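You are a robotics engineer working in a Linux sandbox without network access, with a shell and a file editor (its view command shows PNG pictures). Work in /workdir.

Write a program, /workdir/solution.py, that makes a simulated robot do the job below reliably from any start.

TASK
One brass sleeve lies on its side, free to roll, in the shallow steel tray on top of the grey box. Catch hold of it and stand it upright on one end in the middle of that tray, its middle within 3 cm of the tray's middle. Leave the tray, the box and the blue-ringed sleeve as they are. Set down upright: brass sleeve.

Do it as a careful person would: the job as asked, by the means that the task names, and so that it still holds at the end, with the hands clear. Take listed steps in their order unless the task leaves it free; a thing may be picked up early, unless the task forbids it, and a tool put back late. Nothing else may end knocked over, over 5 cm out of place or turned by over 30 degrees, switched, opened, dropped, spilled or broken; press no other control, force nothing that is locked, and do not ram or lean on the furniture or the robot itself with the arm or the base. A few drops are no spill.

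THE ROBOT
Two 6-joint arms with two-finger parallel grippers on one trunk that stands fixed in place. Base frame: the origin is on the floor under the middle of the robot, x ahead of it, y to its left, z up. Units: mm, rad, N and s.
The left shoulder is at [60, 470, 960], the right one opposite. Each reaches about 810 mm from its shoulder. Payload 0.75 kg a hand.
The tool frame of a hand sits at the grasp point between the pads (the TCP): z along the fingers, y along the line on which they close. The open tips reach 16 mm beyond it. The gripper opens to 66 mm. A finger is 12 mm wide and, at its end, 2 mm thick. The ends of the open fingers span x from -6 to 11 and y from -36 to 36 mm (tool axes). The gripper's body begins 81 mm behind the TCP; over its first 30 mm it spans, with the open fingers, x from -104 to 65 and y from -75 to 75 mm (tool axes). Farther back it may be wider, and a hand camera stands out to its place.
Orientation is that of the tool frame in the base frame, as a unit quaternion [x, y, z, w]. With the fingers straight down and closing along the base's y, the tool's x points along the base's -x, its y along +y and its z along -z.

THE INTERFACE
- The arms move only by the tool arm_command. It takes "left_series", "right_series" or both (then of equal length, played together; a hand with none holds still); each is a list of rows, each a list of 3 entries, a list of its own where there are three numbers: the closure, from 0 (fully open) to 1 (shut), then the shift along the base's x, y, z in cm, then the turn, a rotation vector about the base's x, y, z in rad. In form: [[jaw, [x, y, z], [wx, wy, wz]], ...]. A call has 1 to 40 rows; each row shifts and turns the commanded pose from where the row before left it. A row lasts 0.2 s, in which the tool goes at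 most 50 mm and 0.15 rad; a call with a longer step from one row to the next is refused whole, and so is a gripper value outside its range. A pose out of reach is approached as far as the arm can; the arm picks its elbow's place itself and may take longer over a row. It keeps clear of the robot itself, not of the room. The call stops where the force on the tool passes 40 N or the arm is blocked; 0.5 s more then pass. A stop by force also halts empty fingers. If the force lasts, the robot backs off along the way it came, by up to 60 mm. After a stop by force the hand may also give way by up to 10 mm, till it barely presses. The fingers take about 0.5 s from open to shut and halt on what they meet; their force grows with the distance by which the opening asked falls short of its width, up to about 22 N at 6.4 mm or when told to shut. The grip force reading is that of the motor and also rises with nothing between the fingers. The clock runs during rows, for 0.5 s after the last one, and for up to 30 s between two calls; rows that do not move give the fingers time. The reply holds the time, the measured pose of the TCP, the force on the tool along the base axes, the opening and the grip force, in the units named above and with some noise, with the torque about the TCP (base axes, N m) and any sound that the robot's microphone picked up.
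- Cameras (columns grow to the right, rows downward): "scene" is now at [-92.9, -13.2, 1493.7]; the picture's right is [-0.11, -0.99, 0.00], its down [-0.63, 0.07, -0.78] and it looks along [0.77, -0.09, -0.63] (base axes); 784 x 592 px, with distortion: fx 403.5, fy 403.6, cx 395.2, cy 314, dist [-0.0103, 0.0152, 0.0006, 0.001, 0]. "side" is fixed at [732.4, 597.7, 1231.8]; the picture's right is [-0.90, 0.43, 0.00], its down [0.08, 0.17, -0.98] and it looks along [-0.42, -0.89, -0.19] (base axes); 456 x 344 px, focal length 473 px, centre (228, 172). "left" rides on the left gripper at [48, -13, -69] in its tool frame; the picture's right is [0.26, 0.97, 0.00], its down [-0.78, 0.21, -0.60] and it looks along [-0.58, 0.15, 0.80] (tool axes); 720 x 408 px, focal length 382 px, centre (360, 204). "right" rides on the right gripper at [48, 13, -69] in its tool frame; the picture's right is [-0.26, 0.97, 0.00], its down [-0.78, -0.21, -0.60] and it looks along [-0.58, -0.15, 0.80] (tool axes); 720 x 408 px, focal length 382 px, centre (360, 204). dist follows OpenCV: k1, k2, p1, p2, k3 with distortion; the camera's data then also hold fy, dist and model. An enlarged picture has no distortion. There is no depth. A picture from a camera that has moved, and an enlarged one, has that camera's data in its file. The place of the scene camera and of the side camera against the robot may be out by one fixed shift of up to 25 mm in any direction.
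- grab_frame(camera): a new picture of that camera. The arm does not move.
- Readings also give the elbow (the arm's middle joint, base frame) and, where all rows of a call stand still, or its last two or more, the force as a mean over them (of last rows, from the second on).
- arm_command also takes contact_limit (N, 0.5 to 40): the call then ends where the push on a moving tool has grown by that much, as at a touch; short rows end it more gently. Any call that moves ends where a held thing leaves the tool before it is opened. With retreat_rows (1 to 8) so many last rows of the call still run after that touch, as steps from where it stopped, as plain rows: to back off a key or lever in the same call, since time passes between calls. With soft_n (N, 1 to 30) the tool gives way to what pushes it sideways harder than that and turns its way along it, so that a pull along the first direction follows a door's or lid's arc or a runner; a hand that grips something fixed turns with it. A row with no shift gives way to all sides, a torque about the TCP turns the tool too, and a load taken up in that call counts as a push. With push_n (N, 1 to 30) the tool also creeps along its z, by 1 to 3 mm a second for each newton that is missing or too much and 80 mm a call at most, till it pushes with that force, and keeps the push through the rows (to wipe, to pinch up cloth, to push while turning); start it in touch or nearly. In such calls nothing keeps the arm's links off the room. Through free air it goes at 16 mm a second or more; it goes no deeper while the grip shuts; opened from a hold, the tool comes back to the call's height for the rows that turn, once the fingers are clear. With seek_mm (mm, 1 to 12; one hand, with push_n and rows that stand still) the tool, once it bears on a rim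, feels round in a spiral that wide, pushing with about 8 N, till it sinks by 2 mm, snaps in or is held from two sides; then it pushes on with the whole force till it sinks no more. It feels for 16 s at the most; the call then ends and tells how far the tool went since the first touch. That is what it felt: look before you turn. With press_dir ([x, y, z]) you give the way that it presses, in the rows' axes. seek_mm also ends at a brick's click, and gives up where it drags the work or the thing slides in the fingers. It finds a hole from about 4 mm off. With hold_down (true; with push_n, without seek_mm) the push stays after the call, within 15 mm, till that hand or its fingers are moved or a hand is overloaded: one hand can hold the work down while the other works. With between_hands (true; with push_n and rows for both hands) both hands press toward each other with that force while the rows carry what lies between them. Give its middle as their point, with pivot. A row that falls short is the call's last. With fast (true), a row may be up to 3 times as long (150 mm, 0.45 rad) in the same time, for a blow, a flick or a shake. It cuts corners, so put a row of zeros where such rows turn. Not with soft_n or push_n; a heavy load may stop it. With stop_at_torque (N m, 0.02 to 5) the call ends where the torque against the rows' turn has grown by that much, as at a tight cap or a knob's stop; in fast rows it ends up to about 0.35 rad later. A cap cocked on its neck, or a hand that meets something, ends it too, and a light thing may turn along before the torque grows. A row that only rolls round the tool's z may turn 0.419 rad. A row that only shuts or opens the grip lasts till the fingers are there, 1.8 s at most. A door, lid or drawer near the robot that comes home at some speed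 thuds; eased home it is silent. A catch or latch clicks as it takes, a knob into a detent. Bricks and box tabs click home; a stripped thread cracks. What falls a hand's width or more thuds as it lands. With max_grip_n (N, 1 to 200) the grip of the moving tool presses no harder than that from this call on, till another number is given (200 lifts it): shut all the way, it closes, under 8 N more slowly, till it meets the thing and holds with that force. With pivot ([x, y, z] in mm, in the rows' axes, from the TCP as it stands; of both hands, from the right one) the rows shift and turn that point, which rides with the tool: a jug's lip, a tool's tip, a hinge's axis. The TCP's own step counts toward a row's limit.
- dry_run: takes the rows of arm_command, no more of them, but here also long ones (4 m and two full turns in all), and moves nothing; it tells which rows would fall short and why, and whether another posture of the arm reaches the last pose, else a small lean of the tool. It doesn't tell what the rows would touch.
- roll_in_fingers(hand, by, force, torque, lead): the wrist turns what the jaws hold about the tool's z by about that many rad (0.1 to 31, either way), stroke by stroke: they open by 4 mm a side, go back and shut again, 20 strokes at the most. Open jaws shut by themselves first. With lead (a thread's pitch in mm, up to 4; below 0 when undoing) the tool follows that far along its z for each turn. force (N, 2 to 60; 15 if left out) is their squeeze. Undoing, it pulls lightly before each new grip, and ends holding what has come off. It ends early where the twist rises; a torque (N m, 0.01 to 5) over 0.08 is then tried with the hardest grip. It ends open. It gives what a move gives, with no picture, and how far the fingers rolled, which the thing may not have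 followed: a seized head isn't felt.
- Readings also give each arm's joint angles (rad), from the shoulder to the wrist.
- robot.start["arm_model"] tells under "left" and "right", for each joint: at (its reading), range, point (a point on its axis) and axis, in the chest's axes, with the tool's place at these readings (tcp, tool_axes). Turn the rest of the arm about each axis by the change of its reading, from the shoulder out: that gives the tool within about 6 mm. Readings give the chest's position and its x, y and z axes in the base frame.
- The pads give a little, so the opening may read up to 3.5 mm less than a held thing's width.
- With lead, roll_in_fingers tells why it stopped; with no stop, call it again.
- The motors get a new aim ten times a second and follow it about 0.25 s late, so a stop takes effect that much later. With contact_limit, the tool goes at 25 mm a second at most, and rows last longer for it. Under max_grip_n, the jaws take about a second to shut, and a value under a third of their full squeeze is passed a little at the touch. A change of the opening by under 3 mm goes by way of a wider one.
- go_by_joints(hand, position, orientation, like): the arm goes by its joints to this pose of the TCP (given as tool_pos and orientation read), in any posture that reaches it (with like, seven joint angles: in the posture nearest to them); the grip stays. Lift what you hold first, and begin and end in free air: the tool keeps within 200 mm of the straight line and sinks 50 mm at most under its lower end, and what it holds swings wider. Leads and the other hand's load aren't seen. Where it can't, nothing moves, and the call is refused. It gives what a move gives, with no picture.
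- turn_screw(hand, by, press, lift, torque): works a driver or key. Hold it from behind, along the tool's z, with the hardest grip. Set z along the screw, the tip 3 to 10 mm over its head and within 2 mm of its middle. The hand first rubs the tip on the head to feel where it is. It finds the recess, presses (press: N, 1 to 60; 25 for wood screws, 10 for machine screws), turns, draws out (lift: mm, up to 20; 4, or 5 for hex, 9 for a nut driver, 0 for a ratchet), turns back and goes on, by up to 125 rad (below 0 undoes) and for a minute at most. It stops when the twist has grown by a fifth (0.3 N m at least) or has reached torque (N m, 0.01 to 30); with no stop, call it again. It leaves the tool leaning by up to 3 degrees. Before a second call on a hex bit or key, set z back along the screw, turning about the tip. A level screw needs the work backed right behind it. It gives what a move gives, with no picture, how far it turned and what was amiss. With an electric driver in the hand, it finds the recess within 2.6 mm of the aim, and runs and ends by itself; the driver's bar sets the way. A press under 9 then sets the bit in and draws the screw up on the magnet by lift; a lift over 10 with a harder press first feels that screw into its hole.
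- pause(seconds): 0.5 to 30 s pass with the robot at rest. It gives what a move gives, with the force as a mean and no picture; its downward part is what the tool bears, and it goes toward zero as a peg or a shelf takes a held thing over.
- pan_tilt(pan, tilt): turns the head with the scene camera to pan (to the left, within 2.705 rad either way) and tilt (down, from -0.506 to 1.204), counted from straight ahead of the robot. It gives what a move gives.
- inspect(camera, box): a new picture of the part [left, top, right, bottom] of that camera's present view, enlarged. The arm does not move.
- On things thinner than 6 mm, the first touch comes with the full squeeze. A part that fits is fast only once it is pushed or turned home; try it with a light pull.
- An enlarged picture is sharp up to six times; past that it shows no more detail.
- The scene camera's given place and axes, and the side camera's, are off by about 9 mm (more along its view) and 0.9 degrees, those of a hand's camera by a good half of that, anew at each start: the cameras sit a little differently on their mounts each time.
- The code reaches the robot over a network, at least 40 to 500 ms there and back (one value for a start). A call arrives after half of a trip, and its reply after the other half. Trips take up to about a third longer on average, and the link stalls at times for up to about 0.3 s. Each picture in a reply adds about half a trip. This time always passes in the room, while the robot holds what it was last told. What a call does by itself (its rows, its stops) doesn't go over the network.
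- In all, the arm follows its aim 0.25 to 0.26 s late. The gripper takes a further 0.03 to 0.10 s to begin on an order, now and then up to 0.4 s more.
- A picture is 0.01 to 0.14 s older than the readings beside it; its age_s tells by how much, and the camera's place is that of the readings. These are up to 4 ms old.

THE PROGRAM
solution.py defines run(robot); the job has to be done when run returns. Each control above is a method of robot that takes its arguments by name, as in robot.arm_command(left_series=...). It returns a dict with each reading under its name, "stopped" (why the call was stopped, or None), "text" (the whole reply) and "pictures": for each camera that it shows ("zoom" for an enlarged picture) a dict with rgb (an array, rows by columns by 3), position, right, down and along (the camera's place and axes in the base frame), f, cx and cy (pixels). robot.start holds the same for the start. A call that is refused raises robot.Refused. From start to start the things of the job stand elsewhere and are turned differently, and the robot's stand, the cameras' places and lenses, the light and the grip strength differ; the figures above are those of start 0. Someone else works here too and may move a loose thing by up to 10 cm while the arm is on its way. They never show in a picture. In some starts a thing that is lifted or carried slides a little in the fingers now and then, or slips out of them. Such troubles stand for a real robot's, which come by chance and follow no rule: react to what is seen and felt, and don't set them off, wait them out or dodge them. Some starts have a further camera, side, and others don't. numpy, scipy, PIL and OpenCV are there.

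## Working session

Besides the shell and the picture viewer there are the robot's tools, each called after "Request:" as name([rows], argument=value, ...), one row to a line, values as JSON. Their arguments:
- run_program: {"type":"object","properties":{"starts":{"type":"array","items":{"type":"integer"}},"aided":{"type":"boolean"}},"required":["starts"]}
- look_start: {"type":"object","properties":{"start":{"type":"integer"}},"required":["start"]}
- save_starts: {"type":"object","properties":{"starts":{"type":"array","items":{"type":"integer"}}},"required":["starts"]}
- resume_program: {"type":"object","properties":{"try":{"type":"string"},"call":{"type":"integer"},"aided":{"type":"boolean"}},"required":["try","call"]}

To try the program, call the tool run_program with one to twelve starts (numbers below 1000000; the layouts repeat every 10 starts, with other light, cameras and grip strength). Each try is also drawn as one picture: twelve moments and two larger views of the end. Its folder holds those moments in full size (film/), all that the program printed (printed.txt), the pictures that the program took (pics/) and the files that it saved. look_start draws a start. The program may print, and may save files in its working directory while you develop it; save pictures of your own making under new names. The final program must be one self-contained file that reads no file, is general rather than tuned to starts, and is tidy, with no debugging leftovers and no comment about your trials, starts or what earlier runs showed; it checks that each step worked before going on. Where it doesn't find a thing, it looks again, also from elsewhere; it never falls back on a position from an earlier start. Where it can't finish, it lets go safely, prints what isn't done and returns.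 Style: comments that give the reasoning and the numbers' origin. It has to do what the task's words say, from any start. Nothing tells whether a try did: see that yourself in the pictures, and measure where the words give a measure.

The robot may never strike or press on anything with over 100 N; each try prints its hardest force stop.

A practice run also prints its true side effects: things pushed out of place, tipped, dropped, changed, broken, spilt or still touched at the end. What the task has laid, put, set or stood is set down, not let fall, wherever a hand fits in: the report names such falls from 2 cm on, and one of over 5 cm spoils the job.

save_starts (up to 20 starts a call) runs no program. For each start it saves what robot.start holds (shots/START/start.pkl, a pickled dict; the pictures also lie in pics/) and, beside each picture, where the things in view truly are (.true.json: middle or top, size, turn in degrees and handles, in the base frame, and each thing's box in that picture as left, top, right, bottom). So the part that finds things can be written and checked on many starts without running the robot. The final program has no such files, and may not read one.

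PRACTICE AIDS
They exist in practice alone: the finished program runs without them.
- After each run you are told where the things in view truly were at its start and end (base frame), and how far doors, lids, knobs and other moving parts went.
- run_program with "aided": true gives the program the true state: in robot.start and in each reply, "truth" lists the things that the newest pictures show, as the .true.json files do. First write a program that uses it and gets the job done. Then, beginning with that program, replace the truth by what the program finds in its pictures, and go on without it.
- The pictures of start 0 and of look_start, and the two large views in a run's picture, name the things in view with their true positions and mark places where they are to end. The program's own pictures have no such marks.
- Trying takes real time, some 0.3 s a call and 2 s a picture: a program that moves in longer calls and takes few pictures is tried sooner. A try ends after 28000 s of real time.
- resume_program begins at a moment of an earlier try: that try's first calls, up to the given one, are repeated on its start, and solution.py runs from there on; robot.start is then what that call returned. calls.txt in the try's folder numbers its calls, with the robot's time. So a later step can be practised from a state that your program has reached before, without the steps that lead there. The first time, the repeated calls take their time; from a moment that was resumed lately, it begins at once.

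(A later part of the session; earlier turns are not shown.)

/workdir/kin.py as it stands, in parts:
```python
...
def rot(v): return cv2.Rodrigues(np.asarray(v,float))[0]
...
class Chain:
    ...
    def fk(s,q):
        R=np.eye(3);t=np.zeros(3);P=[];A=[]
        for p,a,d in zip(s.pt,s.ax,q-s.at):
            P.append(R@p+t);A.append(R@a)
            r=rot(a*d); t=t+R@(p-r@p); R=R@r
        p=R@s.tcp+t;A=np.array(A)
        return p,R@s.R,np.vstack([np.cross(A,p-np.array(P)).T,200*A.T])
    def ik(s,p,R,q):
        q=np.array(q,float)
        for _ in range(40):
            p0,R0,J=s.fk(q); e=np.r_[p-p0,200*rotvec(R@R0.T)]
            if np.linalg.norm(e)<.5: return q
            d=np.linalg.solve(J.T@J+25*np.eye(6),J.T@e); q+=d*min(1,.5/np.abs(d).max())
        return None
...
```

Request:
run_program(starts=[0,1,2,3,4,5,6,7], aided=true)

```text
start 0: the program ran to its end; ended at 68 s after 47 calls; force stops 1, the hardest at 40 N; side effects: none; picture: runs/005_start0/film.png
truly, at the start (base frame, mm): brass sleeve middle [515.0, 19.0, 1010.0], turned -90.0 degrees; blank tray top [570.0, 19.0, 983.0], turned -90.0 degrees; steel tray middle [570.0, 19.0, 990.0], turned -90.0 degrees; box lid middle [570.0, 19.0, 967.0], turned 0.0 degrees; shipping box middle [570.0, 19.0, 911.0], turned 0.0 degrees
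truly, at the end (base frame, mm): brass sleeve middle [568.0, 21.0, 1017.0], turned 41.0 degrees; blank tray top [570.0, 19.0, 983.0], turned -90.0 degrees; steel tray middle [570.0, 19.0, 990.0], turned -90.0 degrees; box lid middle [570.0, 19.0, 967.0], turned 0.0 degrees; shipping box middle [570.0, 19.0, 911.0], turned 0.0 degrees
truly, parts that move: parts scale tare button slides from 0 (shut) to 2 (open) mm: -0 at the start, -0 to -0 on the way, -0 at the end; slide back button slides from 0 (shut) to 4 (open) mm: -0 at the start, -0 to -0 on the way, -0 at the end
 [([568.0, 21.0, 1017.0], 41.0, 0)] []
back t 63.4 cmd [ 523.5   62.6 1096.3] err [ -2.8  -2.8 -23.2] [ 6.2 -1.1 -5.8] F [18.8, -17.6, 5.9] None T [-0.23, -0.26, 0.06] open 65.9 0.0 [0.73, 0.466, 0.0, 1.028, -0.005, 0.941, -0.133] None [([568.0, 21.0, 1017.0], 41.0, 0)] []
away t 66.9 cmd [ 330.  290. 1130.] err [-4.2 -0.4  0.8] [ 5.2 -2.2 -6. ] F [8.3, -6.8, 5.2] None T [-0.1, -0.27, 0.07] open 65.9 0.1 [0.503, -0.56, 0.0, 2.021, 0.182, 0.967, -0.41] None [([568.0, 21.0, 1017.0], 41.0, 0)] []

start 1: the program ran to its end; ended at 64 s after 47 calls; force stops 0; side effects: none; picture: runs/005_start1/film.png
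truly, at the start (base frame, mm): brass sleeve middle [434.0, 0.0, 1010.0], turned -90.0 degrees; blank tray top [489.0, 0.0, 983.0], turned -90.0 degrees; steel tray middle [489.0, 0.0, 990.0], turned -90.0 degrees; box lid middle [489.0, 0.0, 967.0], turned 0.0 degrees; shipping box middle [489.0, 0.0, 911.0], turned 0.0 degrees
truly, at the end (base frame, mm): brass sleeve middle [481.0, 5.0, 1017.0], turned 38.0 degrees; blank tray top [489.0, 0.0, 983.0], turned -90.0 degrees; steel tray middle [489.0, 0.0, 990.0], turned -90.0 degrees; box lid middle [489.0, 0.0, 967.0], turned 0.0 degrees; shipping box middle [489.0, 0.0, 911.0], turned 0.0 degrees
truly, parts that move: parts scale tare button slides from 0 (shut) to 2 (open) mm: -0 at the start, -0 to -0 on the way, -0 at the end
one [([481.0, 5.0, 1017.0], 38.0, 0)] []
back t 60.1 cmd [ 443.9   49.2 1108.6] err [  3.6  -4.4 -16.4] [ 0.7  1.8 -1.1] F [14.5, -14.5, 4.9] None T [-0.21, -0.19, 0.03] open 66.1 0.0 [0.822, 0.284, 0.0, 1.257, 0.038, 0.864, -0.037] None [([481.0, 5.0, 1017.0], 38.0, 0)] []
away t 62.9 cmd [ 330.  290. 1130.] err [1.4 0.  1.1] [-0.3  1.1 -1. ] F [8.2, -5.5, 5.5] None T [-0.05, -0.25, 0.11] open 66.1 0.2 [0.393, -0.534, 0.0, 2.014, 0.384, 0.995, -0.548] None [([481.0, 5.0, 1017.0], 38.0, 0)] []

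start 2: the program ran to its end; ended at 67 s after 48 calls; force stops 0; side effects: none; picture: runs/005_start2/film.png
truly, at the start (base frame, mm): brass sleeve middle [465.0, 6.0, 1010.0], turned -90.0 degrees; blank tray top [520.0, 6.0, 983.0], turned -90.0 degrees; steel tray middle [520.0, 6.0, 990.0], turned -90.0 degrees; box lid middle [520.0, 6.0, 967.0], turned 0.0 degrees; shipping box middle [520.0, 6.0, 911.0], turned 0.0 degrees
truly, at the end (base frame, mm): brass sleeve middle [545.0, -17.0, 1010.0], turned 41.0 degrees; blank tray top [520.0, 6.0, 983.0], turned -90.0 degrees; steel tray middle [520.0, 6.0, 990.0], turned -90.0 degrees; box lid middle [520.0, 6.0, 967.0], turned 0.0 degrees; shipping box middle [520.0, 6.0, 911.0], turned 0.0 degrees
truly, parts that move: parts scale tare button slides from 0 (shut) to 2 (open) mm: -0 at the start, -0 to -0 on the way, -0 at the end; slide back button slides from 0 (shut) to 4 (open) mm: -0 at the start, -0 to -0 on the way, -0 at the end
, -20.0, 1010.0], 41.0, 90)] []
back t 63.0 cmd [ 472.6   53.7 1110.4] err [  4.   -4.6 -20.2] [ 0.9  1.8 -1.2] F [16.6, -17.3, 5.1] None T [-0.27, -0.2, -0.01] open 66.0 0.0 [0.782, 0.351, 0.0, 1.162, 0.037, 0.895, -0.037] None [([545.0, -17.0, 1010.0], 41.0, 90)] []
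away t 66.1 cmd [ 330.  290. 1130.] err [ 5.  -1.5 -1.2] [-0.2  1.  -0.7] F [10.2, -7.3, 6.7] None T [-0.06, -0.3, 0.11] open 66.0 0.0 [0.422, -0.529, 0.0, 2.016, 0.328, 0.963, -0.466] None [([545.0, -17.0, 1010.0], 41.0, 90)] []

start 3: the program ran to its end; ended at 60 s after 51 calls; force stops 0; side effects: none; picture: runs/005_start3/film.png
truly, at the start (base frame, mm): brass sleeve middle [465.0, -34.0, 1010.0], turned -90.0 degrees; blank tray top [520.0, -34.0, 983.0], turned -90.0 degrees; steel tray middle [520.0, -34.0, 990.0], turned -90.0 degrees; box lid middle [520.0, -34.0, 967.0], turned 0.0 degrees; shipping box middle [520.0, -34.0, 911.0], turned 0.0 degrees; parts scale tare button middle [679.0, -199.0, 869.0], slid to -0.0 (shut 0.0, open 2.0)
truly, at the end (base frame, mm): brass sleeve middle [521.0, -30.0, 1017.0], turned 138.0 degrees; blank tray top [520.0, -34.0, 983.0], turned -90.0 degrees; steel tray middle [520.0, -34.0, 990.0], turned -90.0 degrees; box lid middle [520.0, -34.0, 967.0], turned 0.0 degrees; shipping box middle [520.0, -34.0, 911.0], turned 0.0 degrees; parts scale tare button middle [679.0, -199.0, 869.0], slid to -0.0 (shut 0.0, open 2.0)
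truly, parts that move: parts scale tare button slides from 0 (shut) to 2 (open) mm: -0 at the start, -0 to -0 on the way, -0 at the end; slide back button slides from 0 (shut) to 4 (open) mm: -0 at the start, -0 to -0 on the way, -0 at the end; slide out button slides from 0 (shut) to 4 (open) mm: -0 at the start, -0 to -0 on the way, -0 at the end
([521.0, -30.0, 1017.0], 138.0, 0)] []
back t 57.4 cmd [ 475.8  -79.9 1107.1] err [  3.1   3.2 -17.9] [-0.7  1.8  0.5] F [17.1, 14.5, 3.7] None T [0.34, -0.2, -0.01] open 66.0 0.2 [0.745, 0.283, 0.0, 1.269, 0.033, 0.855, -0.03] None [([521.0, -30.0, 1017.0], 138.0, 0)] []
away t 60.0 cmd [ 330. -290. 1130.] err [ 1.4  3.9 -0.1] [0.2 0.9 0.6] F [10.0, 6.8, 6.8] None T [0.1, -0.36, -0.15] open 66.0 0.1 [0.463, -0.543, 0.0, 2.023, 0.272, 0.948, -0.379] None [([521.0, -30.0, 1017.0], 138.0, 0)] []

start 4: the program ran to its end; ended at 64 s after 47 calls; force stops 0; side effects: none; picture: runs/005_start4/film.png
truly, at the start (base frame, mm): brass sleeve middle [490.0, 0.0, 1010.0], turned -90.0 degrees; blank tray top [545.0, 0.0, 983.0], turned -90.0 degrees; steel tray middle [545.0, 0.0, 990.0], turned -90.0 degrees; box lid middle [545.0, 0.0, 967.0], turned 0.0 degrees; shipping box middle [545.0, 0.0, 911.0], turned 0.0 degrees
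truly, at the end (base frame, mm): brass sleeve middle [541.0, 0.0, 1017.0], turned 35.0 degrees; blank tray top [545.0, 0.0, 983.0], turned -90.0 degrees; steel tray middle [545.0, 0.0, 990.0], turned -90.0 degrees; box lid middle [545.0, 0.0, 967.0], turned 0.0 degrees; shipping box middle [545.0, 0.0, 911.0], turned 0.0 degrees
truly, parts that move: parts scale tare button slides from 0 (shut) to 2 (open) mm: -0 at the start, -0 to -0 on the way, -0 at the end; slide back button slides from 0 (shut) to 4 (open) mm: -0 at the start, -0 to -0 on the way, -0 at the end; slide out button slides from 0 (shut) to 4 (open) mm: -0 at the start, -0 to -0 on the way, -0 at the end
one [([541.0, 0.0, 1017.0], 35.0, 0)] []
back t 60.6 cmd [ 497.9   45.2 1100.9] err [  4.1  -2.  -18.3] [ 0.5  1.8 -0.9] F [15.1, -17.0, 4.4] None T [-0.28, -0.31, 0.04] open 66.1 0.1 [0.757, 0.438, 0.0, 1.052, 0.038, 0.915, -0.035] None [([541.0, 0.0, 1017.0], 35.0, 0)] []
away t 63.7 cmd [ 330.  290. 1130.] err [2.9 0.8 2.7] [-0.6  0.8 -0.9] F [8.1, -4.6, 4.8] None T [-0.12, -0.38, 0.14] open 66.1 0.0 [0.422, -0.545, 0.0, 2.018, 0.318, 0.965, -0.443] None [([541.0, 0.0, 1017.0], 35.0, 0)] []

start 5: the program ran to its end; ended at 63 s after 47 calls; force stops 0; side effects: none; picture: runs/005_start5/film.png
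truly, at the start (base frame, mm): brass sleeve middle [515.0, 33.0, 1010.0], turned -90.0 degrees; blank tray top [570.0, 33.0, 983.0], turned -90.0 degrees; steel tray middle [570.0, 33.0, 990.0], turned -90.0 degrees; box lid middle [570.0, 33.0, 967.0], turned 0.0 degrees; shipping box middle [570.0, 33.0, 911.0], turned 0.0 degrees
truly, at the end (base frame, mm): brass sleeve middle [568.0, 35.0, 1017.0], turned 38.0 degrees; blank tray top [570.0, 33.0, 983.0], turned -90.0 degrees; steel tray middle [570.0, 33.0, 990.0], turned -90.0 degrees; box lid middle [570.0, 33.0, 967.0], turned 0.0 degrees; shipping box middle [570.0, 33.0, 911.0], turned 0.0 degrees
truly, parts that move: parts scale tare button slides from 0 (shut) to 2 (open) mm: -0 at the start, -0 to -0 on the way, -0 at the end; slide back button slides from 0 (shut) to 4 (open) mm: -0 at the start, -0 to -0 on the way, -0 at the end
None [([568.0, 35.0, 1017.0], 38.0, 0)] []
back t 59.5 cmd [ 524.8   73.3 1088.8] err [  3.1  -2.6 -21. ] [ 0.8  1.9 -0.7] F [19.9, -15.3, 3.5] None T [-0.26, -0.23, 0.0] open 65.9 0.1 [0.7, 0.438, 0.0, 1.1, 0.028, 0.869, -0.026] None [([568.0, 35.0, 1017.0], 38.0, 0)] []
away t 62.5 cmd [ 330.  290. 1130.] err [ 1.6 -0.1  2.4] [-0.3  0.7 -0.5] F [8.7, -7.3, 6.6] None T [-0.09, -0.29, 0.1] open 65.9 0.1 [0.48, -0.555, 0.0, 2.023, 0.215, 0.941, -0.295] None [([568.0, 35.0, 1017.0], 38.0, 0)] []

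start 6: the program ran to its end; ended at 65 s after 52 calls; force stops 0; side effects: none; picture: runs/005_start6/film.png
truly, at the start (base frame, mm): brass sleeve middle [465.0, 63.0, 1010.0], turned -90.0 degrees; blank tray top [520.0, 63.0, 983.0], turned -90.0 degrees; steel tray middle [520.0, 63.0, 990.0], turned -90.0 degrees; box lid middle [520.0, 63.0, 967.0], turned 0.0 degrees; shipping box middle [520.0, 63.0, 911.0], turned 0.0 degrees
truly, at the end (base frame, mm): brass sleeve middle [512.0, 69.0, 1017.0], turned 38.0 degrees; blank tray top [520.0, 63.0, 983.0], turned -90.0 degrees; steel tray middle [520.0, 63.0, 990.0], turned -90.0 degrees; box lid middle [520.0, 63.0, 967.0], turned 0.0 degrees; shipping box middle [520.0, 63.0, 911.0], turned 0.0 degrees
truly, parts that move: parts scale tare button slides from 0 (shut) to 2 (open) mm: -0 at the start, -0 to -0 on the way, -0 at the end; slide back button slides from 0 (shut) to 4 (open) mm: -0 at the start, -0 to -0 on the way, -0 at the end
None [([512.0, 69.0, 1017.0], 38.0, 0)] []
back t 61.9 cmd [ 474.1  105.  1105. ] err [  3.   -2.8 -17.4] [ 0.7  1.5 -0.7] F [12.2, -10.5, 0.8] None T [-0.31, -0.25, 0.02] open 66.0 0.1 [0.716, 0.213, 0.0, 1.377, 0.028, 0.813, -0.03] None [([512.0, 69.0, 1017.0], 38.0, 0)] []
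away t 64.4 cmd [ 330.  290. 1130.] err [3.7 0.1 0. ] [-0.3  0.4 -0.6] F [9.1, -6.6, 6.0] None T [-0.07, -0.33, 0.1] open 66.0 0.0 [0.464, -0.552, 0.0, 2.03, 0.243, 0.934, -0.34] None [([512.0, 69.0, 1017.0], 38.0, 0)] []

start 7: the program ran to its end; ended at 58 s after 49 calls; force stops 0; side effects: none; picture: runs/005_start7/film.png
truly, at the start (base frame, mm): brass sleeve middle [415.0, 69.0, 1010.0], turned -90.0 degrees; blank tray top [470.0, 69.0, 983.0], turned -90.0 degrees; steel tray middle [470.0, 69.0, 990.0], turned -90.0 degrees; box lid middle [470.0, 69.0, 967.0], turned 0.0 degrees; shipping box middle [470.0, 69.0, 911.0], turned 0.0 degrees; parts scale tare button middle [629.0, -96.0, 869.0], slid to -0.0 (shut 0.0, open 2.0)
truly, at the end (base frame, mm): brass sleeve middle [463.0, 76.0, 1017.0], turned 31.0 degrees; blank tray top [470.0, 69.0, 983.0], turned -90.0 degrees; steel tray middle [470.0, 69.0, 990.0], turned -90.0 degrees; box lid middle [470.0, 69.0, 967.0], turned 0.0 degrees; shipping box middle [470.0, 69.0, 911.0], turned 0.0 degrees
truly, parts that move: parts scale tare button slides from 0 (shut) to 2 (open) mm: -0 at the start, -0 to -0 on the way, -0 at the end; slide back button slides from 0 (shut) to 4 (open) mm: -0 at the start, -0 to -0 on the way, -0 at the end
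[([463.0, 76.0, 1017.0], 31.0, 0)] []
back t 55.7 cmd [ 425.5  115.5 1107.1] err [  2.1  -4.1 -18.8] [ 1.   2.  -0.5] F [3.8, -4.2, -6.7] None T [-0.31, -0.26, 0.01] open 66.0 0.2 [0.766, 0.072, 0.0, 1.559, 0.026, 0.782, -0.023] None [([463.0, 76.0, 1017.0], 31.0, 0)] []
away t 57.9 cmd [ 330.  290. 1130.] err [ 2.9 -5.  -1.2] [-0.3  0.8 -0.6] F [8.6, -6.1, 5.0] None T [-0.11, -0.37, 0.13] open 66.0 0.0 [0.456, -0.536, 0.0, 2.023, 0.29, 0.944, -0.408] None [([463.0, 76.0, 1017.0], 31.0, 0)] []
```

```bash
cd /workdir; cat > short.py <<'E'
import sys,re
for l in sys.stdin:
    l=re.sub(r' T \[.*?\]','',l); l=re.sub(r'(open [\d.]+ [\d.]+) \[.*?\]',r'\1',l); l=re.sub(r' t [\d.]+','',l);l=l.replace(' None','').replace('.0,',',').replace('.0]',']').replace(' []','')
    print(re.sub(' +',' ',l.rstrip()))
E
cat runs/005_start0/printed.txt | python3 short.py | tail -n +6; cat runs/005_start2/printed.txt | python3 short.py | tail -n +6 | head -22; for i in 1 3 4 5 6 7; do echo == $i; grep -E '^(off|shut|lift|turn)' runs/005_start$i/printed.txt | python3 short.py | sed 's/cmd.*open//'; done
```

```text
off 4
pre0 cmd [ 487.8 16.3 1080.8] err [-0.7 4.5 -1.5] [1.7 1.4 0.7] F [-13.9, 22.2, -10] open 65.9 0.0 [([515, 19, 1010], -90, 90)]
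pre20 cmd [ 503.7 14.5 1055.5] err [-3.3 1.7 4.3] [1.3 1.2 0.4] F [-2, -0.1, 5] open 65.9 0.0 [([515, 19, 1010], -90, 90)]
down0 cmd [ 514.3 17.3 1009.7] err [-2.3 1.2 4.4] [0.9 1.3 0.4] F [1.4, -5.2, 6.5] open 65.9 0.0 [([515, 19, 1010], -90, 90)]
shut cmd [ 514.3 17.3 1009.7] err [-1.5 1.5 3.7] [1.1 1. 0.4] F [-1.7, 3.1, 3.9] [1.08, -2.93, 6.18] open 54.0 21.2 [([515, 17, 1010], -90, 90)]
lift0 cmd [ 512.5 17.5 1050.3] err [ -1.9 2.9 -13.5] [2.2 2.4 0.7] F [-18.7, 27.5, -13.5] open 53.3 19.9 [([513, 19, 1031], -89, 90)]
lift1 cmd [ 512.9 16.1 1067.5] err [ -1.5 2.2 -13.9] [2.2 2.4 0.7] F [-19.5, 28.2, -15.1] open 53.3 20.2 [([514, 17, 1048], -89, 90)]
turn0 cmd [ 525.8 18.1 1068.2] err [ -1. -2. -38.2] [ 4. 4.2 -0. ] F [19.1, -25.6, 0.9] open 53.3 20.0 [([528, 10, 1021], -63, 82)]
turn0 cmd [ 538.5 23.7 1092.7] err [ -1. -3.1 -35.1] [ 3.4 4.2 -0.8] F [-1.5, 0.3, -9.8] open 53.3 20.7 [([542, 12, 1050], -21, 60)]
turn0 cmd [ 551.7 26. 1089.8] err [ -1.1 -1.4 -23.8] [ 2.1 3. -1.4] F [15.1, -15.5, 4.2] open 53.3 20.6 [([557, 15, 1060], 20, 33)]
turn0 cmd [ 565.1 25.7 1078.8] err [ -4.9 1.8 -15.6] [ 5.7 -1.1 -5.8] F [-1.8, 3.3, -4.2] open 53.3 20.4 stopped in row 6 (left hand): the force on the tool passed its limit at 40 N (the readings are from after the stop); the commanded pose is now the measured one [([568, 19, 1057], 42, 12)]
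lower cmd [ 565.1 25.7 1073.8] err [ -4.8 1.3 -23.7] [ 6.8 -0.7 -5.9] F [14.6, -10.5, 2.4] [13.23, -11.37, 3.45] open 53.3 20.3 [([568, 18, 1044], 42, 13)]
lower cmd [ 565.1 25.7 1068.8] err [ -4.3 0.5 -30.8] [ 7.1 -0.1 -5.9] F [18.8, -15.6, 2.6] [18.74, -15.55, 3.23] open 53.3 20.0 [([569, 18, 1032], 42, 14)]
lower cmd [ 565.1 25.7 1063.8] err [ -4.1 0.3 -35.3] [ 7.3 -0. -5.9] F [28.3, -26, 7.3] [27.46, -23.25, 6.26] open 53.3 19.8 [([569, 17, 1022], 41, 14)]
lower cmd [ 565.1 25.7 1058.8] err [ -4.2 0.5 -30.6] [ 7. -0.4 -5.9] F [26.3, -23.4, 7.4] [27.46, -22.97, 7.41] open 53.3 20.4 [([569, 17, 1022], 42, 13)]
lower cmd [ 565.1 25.7 1053.8] err [ -4.3 0.9 -25.8] [ 6.7 -0.8 -5.8] F [25.8, -21.2, 7.5] [25.88, -21.93, 8.36] open 53.3 20.2 [([568, 18, 1022], 42, 13)]
lower cmd [ 565.1 25.7 1048.8] err [ -4.5 1.6 -21.5] [ 6.6 -1.1 -5.7] F [23.4, -21.1, 7.7] [24.01, -19.98, 8.87] open 53.3 20.3 [([568, 18, 1021], 42, 12)]
lower cmd [ 565.1 25.7 1043.8] err [ -4.6 1.9 -16.8] [ 6.2 -1.4 -5.7] F [21.5, -18.7, 11.7] [21.73, -18.86, 10.14] open 53.2 20.1 [([568, 18, 1021], 42, 11)]
lower cmd [ 565.1 25.7 1038.8] err [ -4.4 1.8 -12. ] [ 5.9 -1.8 -5.6] F [19.3, -16.5, 10.6] [19.74, -16.73, 11.08] open 53.2 19.9 [([568, 18, 1021], 42, 11)]
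lower cmd [ 565.1 25.7 1033.8] err [-4.5 1.8 -7.6] [ 5.6 -2.1 -5.5] F [17.5, -13.9, 12.2] [18.25, -15.14, 12.19] open 53.3 20.0 [([568, 18, 1021], 42, 10)]
lower cmd [ 565.1 25.7 1028.8] err [-4.8 2.7 -5.4] [ 5.4 -2.2 -5.5] F [19.1, -15.9, 12.5] [18.43, -15.3, 12.18] open 53.5 20.6 [([567, 20, 1020], 41, 7)]
lower cmd [ 565.1 25.7 1023.8] err [-4.3 2.9 -1. ] [ 5.1 -2.5 -5.3] F [13.5, -10.6, 11.6] [14.58, -11.18, 12.36] open 53.5 21.1 [([567, 20, 1019], 41, 7)]
lower cmd [ 565.1 25.7 1018.8] err [-3.6 2.7 0.1] [ 4.8 -2.8 -5.2] F [18.4, -15, 13.8] [19.3, -15.35, 13.58] open 53.6 20.6 [([567, 20, 1019], 41, 6)]
open cmd [ 565.1 25.7 1018.8] err [-6.9 1.1 -4. ] [ 5.2 -2.4 -5.8] F [0.2, -0.3, 2.4] [5.06, -4.51, 4.71] open 65.9 0.0 [([568, 21, 1017], 41, 0)]
back cmd [ 523.5 62.6 1096.3] err [ -2.8 -2.8 -23.2] [ 6.2 -1.1 -5.8] F [18.8, -17.6, 5.9] open 65.9 0.0 [([568, 21, 1017], 41, 0)]
away cmd [ 330. 290. 1130.] err [-4.2 -0.4 0.8] [ 5.2 -2.2 -6. ] F [8.3, -6.8, 5.2] open 65.9 0.1 [([568, 21, 1017], 41, 0)]

off 4
pre0 cmd [ 437.9 3. 1082.1] err [-0.4 4. -1. ] [1.5 1.2 0.6] F [-13.2, 25.5, -10.7] open 66.0 0.1 [([465, 6, 1010], -90, 90)]
pre20 cmd [ 453.4 2. 1055. ] err [-4.1 0.3 4.3] [1. 1.1 0.3] F [2.7, -5.2, 8] open 66.0 0.1 [([465, 6, 1010], -90, 90)]
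down0 cmd [ 465.1 5.7 1009.7] err [-3.2 -0.3 4.2] [0.8 1. 0.2] F [2.1, -6.7, 7.1] open 66.0 0.1 [([465, 6, 1010], -90, 90)]
shut cmd [ 465.1 5.7 1009.7] err [-2.4 0.1 3.4] [1.1 1. 0.1] F [-8.4, 9.6, 1.6] [-5.27, 6.17, 3.23] open 54.1 33.1 [([464, 11, 1010], -86, 90)]
lift0 cmd [ 463.4 5.9 1050.6] err [ -2.2 3. -15. ] [2.3 2.1 0.6] F [-12.8, 24.7, -12.9] open 53.2 30.5 [([464, 13, 1024], -87, 121)]
lift1 cmd [ 463.2 3. 1069. ] err [ -0.1 3.1 -14.5] [2.2 2.1 0.6] F [-15.9, 28.7, -14.9] open 53.2 30.2 [([466, 10, 1043], -87, 121)]
lift2 cmd [ 461.1 2.9 1068.5] err [ 0.9 1.9 -13.8] [2.2 2.1 0.6] F [-10.4, 20, -11] open 53.2 29.9 [([465, 9, 1043], -87, 121)]
turn0 cmd [ 473.4 5.5 1068. ] err [ 2.1 -1.4 -35.3] [ 4.3 3.5 -0. ] F [19.3, -29.6, 4.1] open 53.2 29.2 [([477, 1, 1019], -61, 108)]
turn0 cmd [ 485.6 10.3 1089.8] err [ 1. -3.2 -61.1] [ 5.9 5.2 -0.7] F [8.7, -11.7, -14] open 53.2 29.6 [([490, -2, 1020], -20, 82)]
turn0 cmd [ 500.1 13.4 1115.9] err [ 2.6 -2.5 -37.9] [ 3.1 3.6 -1.2] F [-9.4, 9.8, -17.3] open 53.2 29.8 [([512, 0, 1074], 19, 58)]
turn0 cmd [ 511.7 14.2 1092.9] err [ 1.4 -0.9 -26.1] [ 2. 2. -1.1] F [13.4, -14.9, 3.9] open 53.1 29.8 [([528, 5, 1064], 44, 50)]
lower cmd [ 511.7 14.2 1087.9] err [ 1.8 -1.5 -27.6] [ 1.8 2.1 -0.9] F [14.5, -14.9, 2.7] [14.78, -15.59, 3.73] open 53.1 29.2 [([529, 5, 1058], 44, 50)]
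lower cmd [ 511.7 14.2 1082.9] err [ 2. -1.2 -32.1] [ 2. 2.6 -0.9] F [17.3, -17.5, 2.9] [17.37, -18.59, 2.9] open 53.1 28.8 [([529, 5, 1048], 44, 50)]
lower cmd [ 511.7 14.2 1077.9] err [ 1.5 -1.1 -36. ] [ 2.2 2.9 -0.9] F [17.3, -18.6, 1.7] [18.68, -19.74, 2.68] open 53.1 29.4 [([528, 5, 1039], 44, 51)]
lower cmd [ 511.7 14.2 1072.9] err [ 2.3 -1.2 -34.2] [ 2. 2.7 -0.8] F [18.7, -19.1, 1.1] [19.06, -19.01, 2.35] open 53.1 29.3 [([529, 5, 1036], 45, 51)]
lower cmd [ 511.7 14.2 1067.9] err [ 2. -0.8 -37.2] [ 2.3 3. -0.8] F [20.4, -20.5, 0.4] [20.66, -20.7, 1.72] open 53.1 29.5 [([529, 6, 1028], 45, 51)]
lower cmd [ 511.7 14.2 1062.9] err [ 2.5 -1.1 -35.3] [ 2. 2.7 -0.8] F [22.6, -23.6, 4.1] [20.44, -21.11, 2.47] open 53.1 28.8 [([529, 5, 1025], 45, 51)]
lower cmd [ 511.7 14.2 1057.9] err [ 2.2 -0.9 -30.3] [ 1.5 2.4 -0.6] F [21.5, -22, 4.9] [21.9, -22.08, 4.74] open 53.1 29.2 [([529, 5, 1025], 45, 50)]
lower cmd [ 511.7 14.2 1052.9] err [ 2. -0.6 -25.4] [ 1.3 2. -0.7] F [20.9, -20.6, 6.5] [21.2, -21.72, 5.9] open 53.1 30.0 [([529, 6, 1025], 45, 50)]
lower cmd [ 511.7 14.2 1047.9] err [ 1.5 -0.4 -20.3] [ 0.8 1.5 -0.8] F [19.1, -19.3, 7.4] [19.69, -20.39, 7.71] open 53.1 29.3 [([528, 6, 1025], 45, 49)]
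lower cmd [ 511.7 14.2 1042.9] err [ 1.3 -0.2 -15.4] [ 0.6 1.3 -0.8] F [19.5, -19.2, 8.1] [18.78, -19.13, 8.21] open 53.1 29.2 [([528, 6, 1026], 45, 48)]
== 1
off 9
shut  54.2 33.3 [([435, -2, 1010], -91, 90)]
lift0  54.2 33.0 [([435, -3, 1039], -90, 90)]
lift1  54.2 32.7 [([434, -4, 1052], -90, 90)]
turn0  54.2 33.1 [([450, -3, 1024], -67, 78)]
turn0  54.2 33.0 [([460, 4, 1044], -31, 56)]
turn0  54.2 32.5 [([473, 5, 1052], 7, 30)]
turn0  54.2 32.5 [([480, 5, 1063], 32, 3)]
== 3
off 14
shut  53.8 22.1 [([466, -25, 1010], -88, 90)]
lift0  53.3 20.8 [([465, -23, 1037], -87, 89)]
lift1  53.3 20.6 [([466, -23, 1051], -87, 89)]
lift2  53.3 20.3 [([468, -25, 1051], -87, 89)]
turn0  53.3 21.4 [([485, -26, 1026], -111, 79)]
turn0  53.3 21.0 [([496, -32, 1036], -150, 59)]
turn0  53.3 20.3 [([506, -33, 1051], 166, 34)]
turn0  53.3 20.7 [([517, -32, 1057], 138, 6)]
== 4
off 14
shut  54.3 33.3 [([492, -5, 1010], -89, 90)]
lift0  54.3 33.1 [([491, -5, 1036], -89, 89)]
lift1  54.3 32.9 [([491, -5, 1050], -89, 89)]
turn0  54.3 32.8 [([507, -4, 1017], -65, 77)]
turn0  54.3 32.9 [([520, 2, 1033], -29, 55)]
turn0  54.3 33.8 [([529, 3, 1065], 9, 28)]
turn0  54.3 33.3 [([539, 2, 1057], 35, 2)]
== 5
off 14
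shut  54.0 32.9 [([516, 30, 1010], -91, 90)]
lift0  54.0 32.7 [([517, 29, 1032], -94, 83)]
lift1  54.0 32.9 [([517, 28, 1049], -94, 83)]
turn0  54.0 32.6 [([534, 33, 1037], -69, 72)]
turn0  54.0 32.9 [([545, 38, 1038], -31, 52)]
turn0  54.0 32.8 [([553, 40, 1055], 10, 28)]
turn0  54.0 32.8 [([564, 36, 1040], 36, 5)]
== 6
off 9
shut  54.2 32.7 [([464, 65, 1010], -90, 90)]
lift0  54.2 32.7 [([463, 65, 1035], -89, 89)]
lift1  54.2 32.4 [([464, 63, 1057], -90, 89)]
lift2  54.2 33.2 [([465, 63, 1058], -90, 90)]
lift3  54.2 32.5 [([465, 63, 1053], -90, 89)]
turn0  54.2 32.7 [([480, 69, 1035], -64, 77)]
turn0  54.2 33.0 [([490, 74, 1045], -27, 56)]
turn0  54.2 32.6 [([498, 75, 1054], 11, 28)]
turn0  54.2 33.0 [([509, 71, 1063], 37, 5)]
== 7
off 9
shut  54.5 27.5 [([415, 70, 1010], -90, 90)]
lift0  54.5 26.2 [([414, 71, 1026], -89, 89)]
lift1  54.5 26.5 [([415, 68, 1048], -89, 89)]
lift2  54.5 26.7 [([415, 69, 1048], -89, 89)]
lift3  54.5 27.3 [([415, 69, 1049], -89, 89)]
turn0  54.5 26.3 [([430, 72, 1047], -65, 77)]
turn0  53.8 25.2 [([443, 78, 1046], -28, 52)]
turn0  53.8 25.4 [([451, 80, 1045], 7, 24)]
turn0  53.8 25.5 [([460, 77, 1068], 31, 7)]
```

```bash
cd /workdir; cat > ana.py <<'E'
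from kin import *
import pickle,re,sys
np.set_printoptions(precision=0,suppress=True,linewidth=200)
run,st,side=sys.argv[1:4]
s=pickle.load(open(f'shots/{st}/start.pkl','rb'));c=Chain(s,side)
pq=None
for l in open(f'runs/{run}_start{st}/printed.txt'):
    m=re.match(r'(\w+) t ([\d.]+) cmd \[(.*?)\] err \[(.*?)\] \[(.*?)\] F (\[.*?\]).* T (\[.*?\]) open \S+ \S+ (\[.*?\])',l)
    if not m: continue
    f=lambda k:np.array(m[k].split(),float)
    q=np.array(eval(m[8]))[c.used];p,R,J=c.fk(q)
    qc=c.ik(p-f(4),rot(-np.radians(f(5)))@R,q)
    tau=J.T@np.r_[np.array(eval(m[6]))/1000,np.array(eval(m[7]))/200]
    if pq is not None: print(f'{m[1]:7}',m[2],'fkerr',p-f(3)-f(4),'ez %4.0f'%f(4)[2],'dqc',(qc-pq)[[0,1,2,4]]*1000,'dq',(q-pm)[[0,1,2,4]]*1000,'q-qc',(q-qc)[[0,1,2,4]]*1000,'tau',(tau*10)[[0,1,2,4]])
    pq=qc;pm=q
E
python3 ana.py 005 2 left; python3 ana.py 005 4 left
```

```text
roll    11.8 fkerr [-0. -0.  0.] ez   -2 dqc [ 3. -0.  2. -2.] dq [-4.  0. -3. 10.] q-qc [-13.   2. -12.  17.] tau [-8. 11. 38. 19.]
roll    15.2 fkerr [-0. -1.  0.] ez    2 dqc [-0.  1. -0. -0.] dq [ 13.   7. -16.  33.] q-qc [  0.   8. -27.  51.] tau [-10.   2.  24.  18.]
pre0    18.4 fkerr [-0. -0. -0.] ez   -1 dqc [ 198.  793. -885.  194.] dq [ 195.  796. -885.  187.] q-qc [ -3.  12. -28.  44.] tau [-34.  25.  69.  57.]
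pre20   20.2 fkerr [-1. -1. -0.] ez    4 dqc [-25.  31.  38. -71.] dq [-17.  30.  23. -63.] q-qc [  5.  11. -43.  51.] tau [  5. -39. -35. -13.]
down0   22.9 fkerr [1. 0. 1.] ez    4 dqc [ -26.   19.  118. -121.] dq [ -27.   14.  127. -131.] q-qc [  4.   6. -33.  41.] tau [ 15. -36. -36. -14.]
shut    24.8 fkerr [ 0.  0. -0.] ez    3 dqc [ 1. -0.  4. -1.] dq [0. 2. 2. 0.] q-qc [  3.   8. -35.  42.] tau [  1. -18.  12.  18.]
lift0   27.3 fkerr [ 0. -0. -0.] ez  -15 dqc [   2.  -12. -117.  100.] dq [ -1.   3. -91.  95.] q-qc [-1. 23. -9. 37.] tau [-39.  54.  86.  56.]
lift1   28.9 fkerr [ 0. -0.  0.] ez  -14 dqc [  4.  18. -94.  63.] dq [   0.   21. -101.   64.] q-qc [ -4.  26. -16.  37.] tau [-40.  56.  93.  67.]
lift2   29.8 fkerr [-0.  0. -0.] ez  -14 dqc [ 4. -6. 15. -4.] dq [ 3.  2. -2.  2.] q-qc [ -5.  34. -33.  44.] tau [-30.  43.  66.  46.]
turn0   32.1 fkerr [-0.  0.  1.] ez  -35 dqc [ -56.  -54.   89. -151.] dq [ -56.  -18.   82. -141.] q-qc [ -5.  71. -40.  54.] tau [ 32.   4. -63. -61.]
turn0   34.0 fkerr [-0. -0. -0.] ez  -61 dqc [-65. -25. -33. -40.] dq [-64.  -3.  -3. -49.] q-qc [ -4.  93. -10.  45.] tau [  9. 101.  40.  -6.]
turn0   36.0 fkerr [-1. -1.  1.] ez  -38 dqc [ -69.   31. -150.   63.] dq [ -75.   -9. -140.   43.] q-qc [-9. 53.  0. 24.] tau [ 0. 92. 84. 40.]
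turn0   37.9 fkerr [ 0. -0.  0.] ez  -26 dqc [-65.  21.  32. -51.] dq [-61.   0.  44. -69.] q-qc [-6. 31. 12.  6.] tau [  6.   1. -34. -31.]
lower   40.5 fkerr [-0. -0.  0.] ez  -28 dqc [ -0.  -3.  20. -15.] dq [  0.   0.  21. -20.] q-qc [-6. 34. 12.  2.] tau [  1.   8. -31. -30.]
lower   42.0 fkerr [-1. -1.  0.] ez  -32 dqc [  2.  -6.  28. -24.] dq [  0.   0.  29. -22.] q-qc [-7. 40. 14.  3.] tau [  0.   9. -38. -36.]
lower   43.6 fkerr [0. 1. 1.] ez  -36 dqc [ -2.  -3.  21. -17.] dq [ -2.   0.  26. -19.] q-qc [-7. 43. 19.  1.] tau [  5.  15. -37. -36.]
lower   45.1 fkerr [0. 0. 0.] ez  -34 dqc [  1.  -1.  20. -18.] dq [  0.   0.  14. -18.] q-qc [-8. 44. 13.  1.] tau [  1.  19. -37. -37.]
lower   46.6 fkerr [0. 0. 1.] ez  -37 dqc [  0.  -4.  23. -22.] dq [  0.   0.  23. -19.] q-qc [-8. 48. 13.  5.] tau [ -0.  23. -39. -39.]
lower   48.2 fkerr [-0.  0.  1.] ez  -35 dqc [  0.  -1.  17. -14.] dq [  0.  -2.  16. -19.] q-qc [-8. 47. 12. -1.] tau [  4.   1. -61. -50.]
lower   49.7 fkerr [0. 0. 0.] ez  -30 dqc [ -0.  -1.  19. -17.] dq [  0.  -8.  19. -20.] q-qc [-8. 40. 11. -3.] tau [  1.  -6. -63. -48.]
lower   51.3 fkerr [ 0. -0.  0.] ez  -25 dqc [ -0.  -0.  17. -19.] dq [  0.  -6.  14. -17.] q-qc [-8. 34.  8. -2.] tau [ -2. -18. -69. -48.]
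lower   52.8 fkerr [0. 0. 1.] ez  -20 dqc [ -0.  -2.  19. -17.] dq [  0. -10.  21. -23.] q-qc [-8. 26. 10. -8.] tau [  0. -25. -70. -46.]
lower   54.3 fkerr [ 0.  0. -0.] ez  -15 dqc [  0.  -0.  20. -21.] dq [  0.  -5.  14. -15.] q-qc [-8. 22.  4. -2.] tau [ -2. -30. -74. -47.]
lower   55.8 fkerr [ 0. -0. -0.] ez  -10 dqc [ -0.   2.  12. -12.] dq [  0.  -2.   7. -11.] q-qc [-8. 17. -1. -1.] tau [  5. -44. -74. -41.]
lower   57.4 fkerr [ 0. -0. -0.] ez   -6 dqc [ -0.   1.  15. -16.] dq [  0.  -7.  16. -19.] q-qc [-7.  9.  1. -4.] tau [ -1. -50. -76. -41.]
open    59.9 fkerr [0. 0. 1.] ez   -6 dqc [ 0. -2.  3. -3.] dq [ 0. -2.  0.  3.] q-qc [-8. 10. -2.  2.] tau [ -8.  -7. -15.  -9.]
back    63.0 fkerr [-0. -1.  0.] ez  -20 dqc [   1. -219.   90.  129.] dq [   0. -188.   83.  131.] q-qc [-9. 41. -9.  3.] tau [  2.  -2. -57. -46.]
away    66.1 fkerr [ 0. -0.  0.] ez   -1 dqc [-350. -866.  863.   56.] dq [-360. -880.  854.   68.] q-qc [-19.  27. -18.  15.] tau [  0.  -4. -46. -29.]
roll    11.2 fkerr [-0. -0.  0.] ez    3 dqc [ 1. -2.  0. -0.] dq [ -5.   0. -13.  18.] q-qc [-15.  -4. -19.  21.] tau [-11.  12.  40.  19.]
roll    14.3 fkerr [0. 0. 0.] ez    5 dqc [-3. -1.  1. -3.] dq [ 12.  11. -15.  31.] q-qc [ -1.   8. -35.  55.] tau [ -0. -13. -13.   1.]
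pre0    17.6 fkerr [ 0. -0.  0.] ez   -2 dqc [ 179.  856. -983.  209.] dq [ 178.  866. -986.  204.] q-qc [ -2.  18. -38.  50.] tau [-29.  18.  51.  46.]
pre20   19.3 fkerr [-0.  0.  1.] ez    3 dqc [-25.  27.  33. -62.] dq [-21.  29.  15. -48.] q-qc [  2.  20. -55.  63.] tau [  2. -31. -17.   1.]
down0   22.1 fkerr [ 0.  0. -0.] ez    4 dqc [ -20.   18.  118. -119.] dq [ -21.    9.  129. -123.] q-qc [  1.  11. -44.  59.] tau [  9. -33. -26.  -7.]
shut    23.9 fkerr [ 0. -0. -1.] ez    2 dqc [ 1.  2. -3.  3.] dq [0. 4. 0. 0.] q-qc [ -0.  13. -41.  56.] tau [ -8. -16.   7.  14.]
lift0   26.3 fkerr [0. 0. 0.] ez  -12 dqc [   2.    2. -140.  108.] dq [   0.   24. -143.  117.] q-qc [ -2.  35. -44.  65.] tau [-36.  59.  85.  60.]
lift1   27.6 fkerr [0. 0. 0.] ez  -12 dqc [ -0.  11. -69.  48.] dq [  0.  14. -73.  47.] q-qc [ -2.  37. -49.  65.] tau [-36.  59.  85.  64.]
turn0   29.9 fkerr [-0. -0.  0.] ez  -42 dqc [ -57.  -43.   73. -138.] dq [ -59.    0.   77. -139.] q-qc [ -4.  80. -45.  64.] tau [ 36.  34. -39. -57.]
turn0   31.8 fkerr [ 0.  0. -1.] ez  -53 dqc [-67.  -7. -92.   4.] dq [-70.   0. -79.   2.] q-qc [ -7.  87. -32.  63.] tau [  5.  73.  19. -14.]
turn0   33.8 fkerr [0. 0. 0.] ez  -28 dqc [ -66.   38. -114.   32.] dq [ -68.    3. -113.   19.] q-qc [ -9.  52. -31.  49.] tau [-3. 69. 70. 44.]
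turn0   35.7 fkerr [0. 0. 0.] ez  -10 dqc [-63.  45.  -8. -33.] dq [-61.   6.  19. -58.] q-qc [-8. 13. -4. 24.] tau [ 5. 14. 15. 12.]
lower   38.2 fkerr [ 0.  0. -0.] ez  -18 dqc [ -1.  -8.  33. -26.] dq [ -2.   0.  40. -28.] q-qc [-9. 22.  3. 22.] tau [  2.   5. -13. -14.]
lower   39.7 fkerr [0. 0. 0.] ez  -22 dqc [ -0.  -8.  31. -24.] dq [  0.   0.  26. -21.] q-qc [-9. 30. -2. 25.] tau [  7.   3. -22. -22.]
lower   41.3 fkerr [0. 1. 0.] ez  -27 dqc [  0.  -5.  25. -18.] dq [  0.  -2.  32. -22.] q-qc [-9. 33.  5. 21.] tau [  2.   8. -26. -27.]
lower   42.8 fkerr [ 0.  0. -0.] ez  -28 dqc [  0.  -1.  18. -15.] dq [  0.   0.  21. -18.] q-qc [-9. 33.  8. 17.] tau [  1.   9. -27. -29.]
lower   44.4 fkerr [ 0. -0.  0.] ez  -25 dqc [  0.  -5.  25. -23.] dq [  0.  -4.  17. -24.] q-qc [-9. 34. -0. 16.] tau [  7. -19. -63. -51.]
lower   45.9 fkerr [ 0. -0.  0.] ez  -20 dqc [  0.  -6.  28. -23.] dq [  0. -10.  23. -23.] q-qc [-10.  30.  -5.  16.] tau [  2. -30. -63. -46.]
lower   47.4 fkerr [ 0. -0.  0.] ez  -15 dqc [  1.  -3.  21. -17.] dq [  0.  -5.  12. -12.] q-qc [-10.  28. -14.  22.] tau [ -2. -33. -61. -43.]
lower   49.0 fkerr [ 0. -0.  0.] ez  -11 dqc [ -1.  -0.  17. -16.] dq [  0. -11.  26. -25.] q-qc [-10.  17.  -6.  13.] tau [  5. -44. -69. -44.]
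lower   50.5 fkerr [ 0.  0. -0.] ez   -6 dqc [ -0.  -3.  24. -21.] dq [  0.  -7.  18. -17.] q-qc [ -9.  13. -11.  16.] tau [ -6. -53. -72. -42.]
lower   52.0 fkerr [ 0.  0. -0.] ez   -1 dqc [ -0.  -0.  16. -15.] dq [  0.  -8.  19. -21.] q-qc [-9.  6. -9. 10.] tau [ -1. -59. -73. -40.]
lower   53.6 fkerr [ 0.  0. -0.] ez    4 dqc [  1.  -2.  20. -20.] dq [  0.  -9.  21. -24.] q-qc [-9. -2. -7.  7.] tau [ -2. -71. -83. -44.]
lower   55.1 fkerr [ 0.  0. -0.] ez    9 dqc [ -1.  -2.  21. -19.] dq [  0.  -7.  17. -18.] q-qc [ -9.  -7. -11.   8.] tau [  0. -79. -84. -42.]
open    57.6 fkerr [-0. -1. -0.] ez    9 dqc [ 1.  2. -4.  3.] dq [ 2.  0.  0. -2.] q-qc [-8. -9. -7.  3.] tau [ -4. -22. -30. -17.]
back    60.6 fkerr [1. 1. 0.] ez  -18 dqc [  -2. -235.  133.  104.] dq [  -6. -194.  136.  102.] q-qc [-12.  32.  -4.   1.] tau [ 10.  -3. -51. -43.]
away    63.7 fkerr [ 0.  0. -0.] ez    3 dqc [-315. -966.  983.   24.] dq [-335. -983.  966.   50.] q-qc [-31.  16. -20.  27.] tau [ -3.  -3. -35. -24.]
```

```bash
cd /workdir; ls runs/005_start2; python3 - <<'E'
import pickle,cv2,numpy as np
rows=[]
for i in range(1,8):
    L=pickle.load(open(f'runs/005_start{i}/log.pkl','rb'))
    d={t:p['rgb'] for t,p,_,_ in L}
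    rows.append(np.hstack([cv2.resize(d[t],(int(d[t].shape[1]*190/d[t].shape[0]) if t[0]!='s' or t=='set' else 252,190),interpolation=cv2.INTER_AREA) for t in('s0','pre','lift','top','back','send')]))
cv2.imwrite('pics/m5.png',np.vstack(rows)[...,::-1])
E
```

```text
calls.txt
film
film.png
log.pkl
pics
printed.txt
solution.py
```

View /workdir/pics/m5.png

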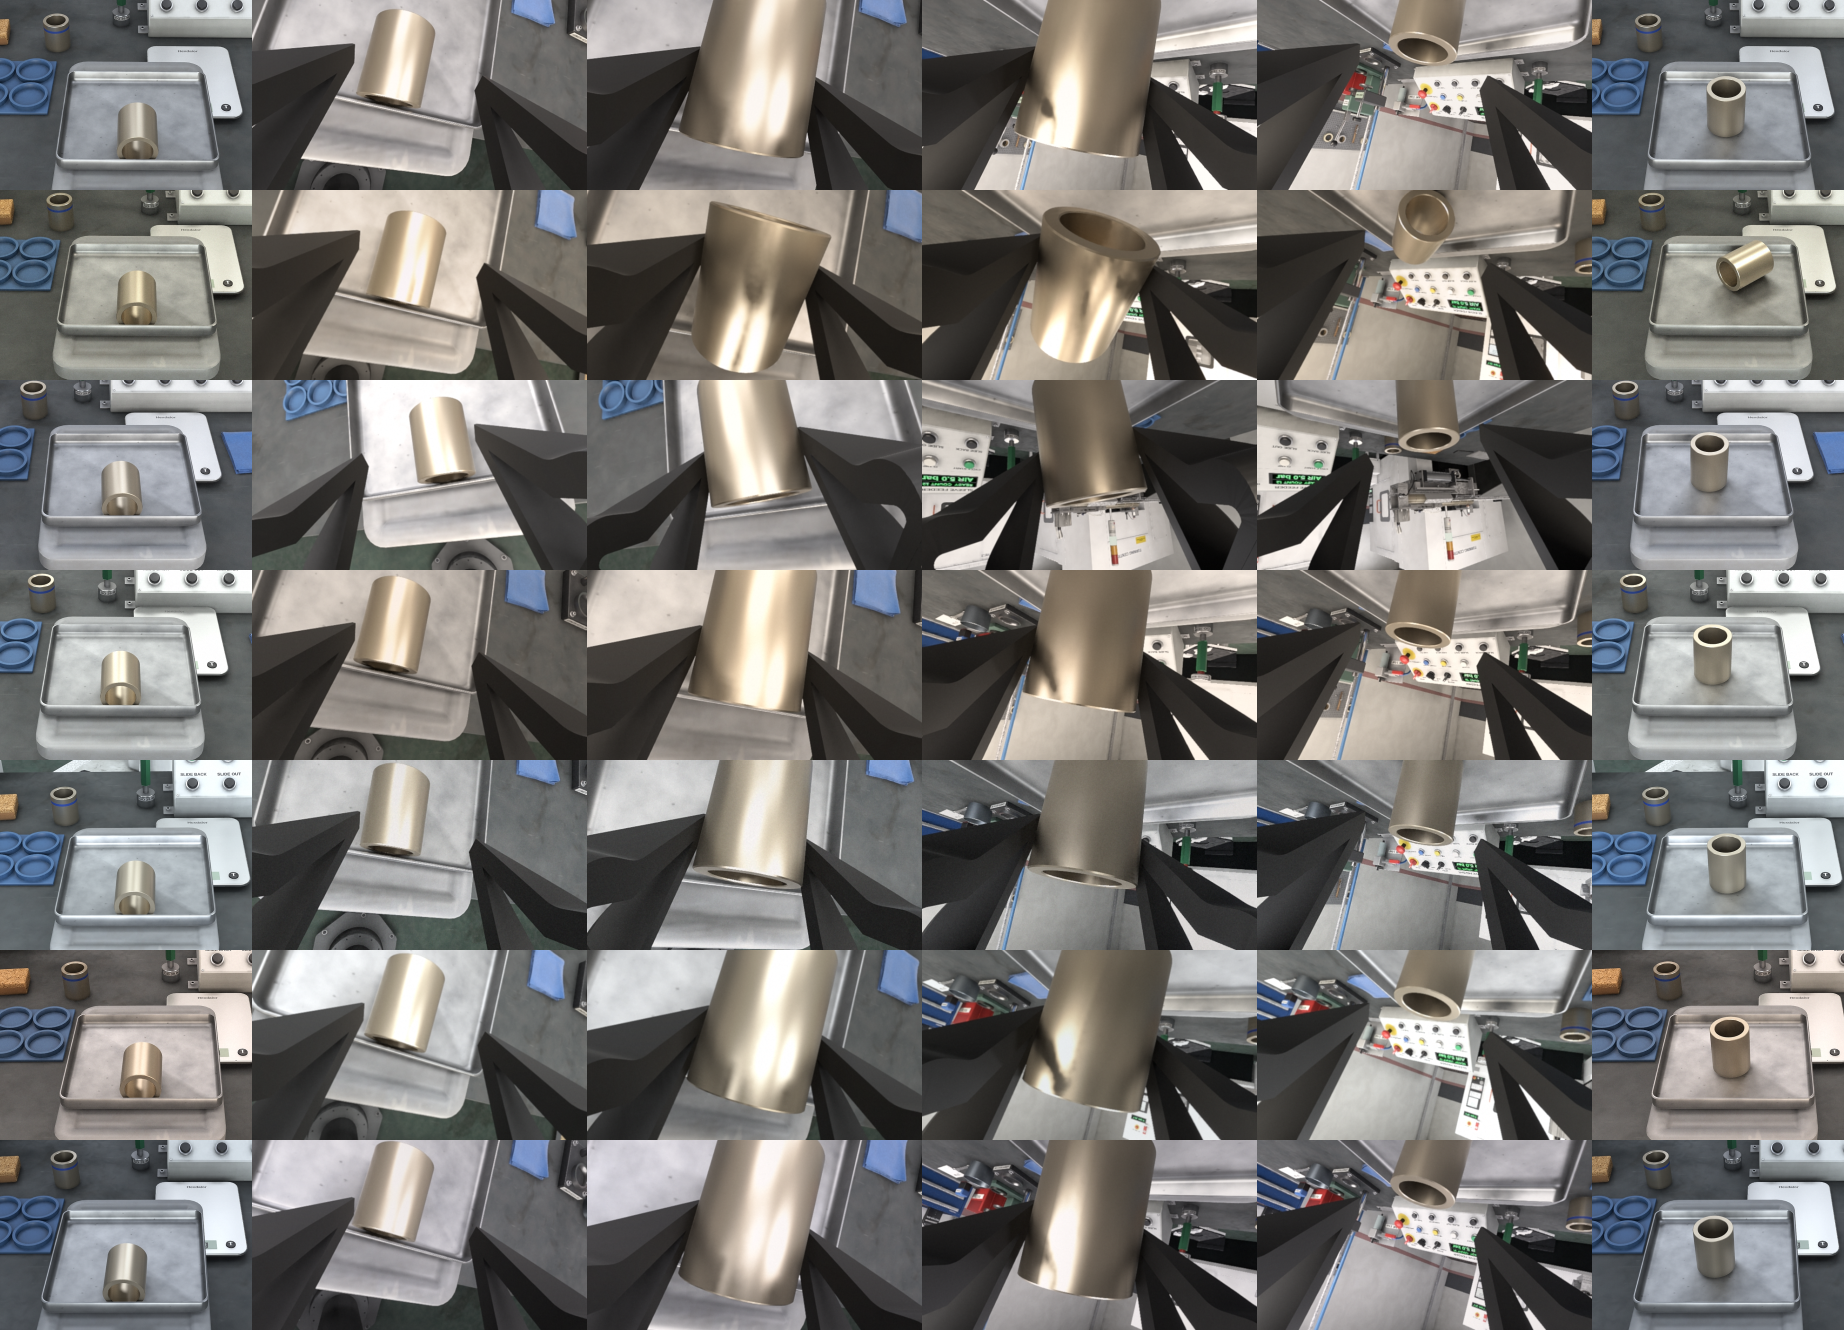

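```bash
cd /workdir; python3 - <<'E'
import pickle,cv2,numpy as np
def yel(rgb):
    f=cv2.GaussianBlur(rgb.astype(np.float32),(0,0),1.0)
    l=np.log(f+8)
    y=.6*l[...,0]+.4*l[...,1]-l[...,2]
    ok=(f.max(2)<245)&(f.min(2)>70)
    y=y-np.median(y[ok])
    return cv2.applyColorMap(np.clip((y+.1)/.5*255,0,255).astype(np.uint8),cv2.COLORMAP_TURBO)
rows=[]
for i in range(1,8):
    L=pickle.load(open(f'runs/005_start{i}/log.pkl','rb'))
    d={t:yel(p['rgb']) for t,p,_,_ in L}
    rows.append(np.hstack([cv2.resize(d[t],(int(d[t].shape[1]*190/d[t].shape[0]) if t[0]!='s' or t=='set' else 252,190),interpolation=cv2.INTER_AREA) for t in('s0','pre','lift','top','back','send')]))
cv2.imwrite('pics/m6.png',np.vstack(rows))
E
```

```text
(no output)
```

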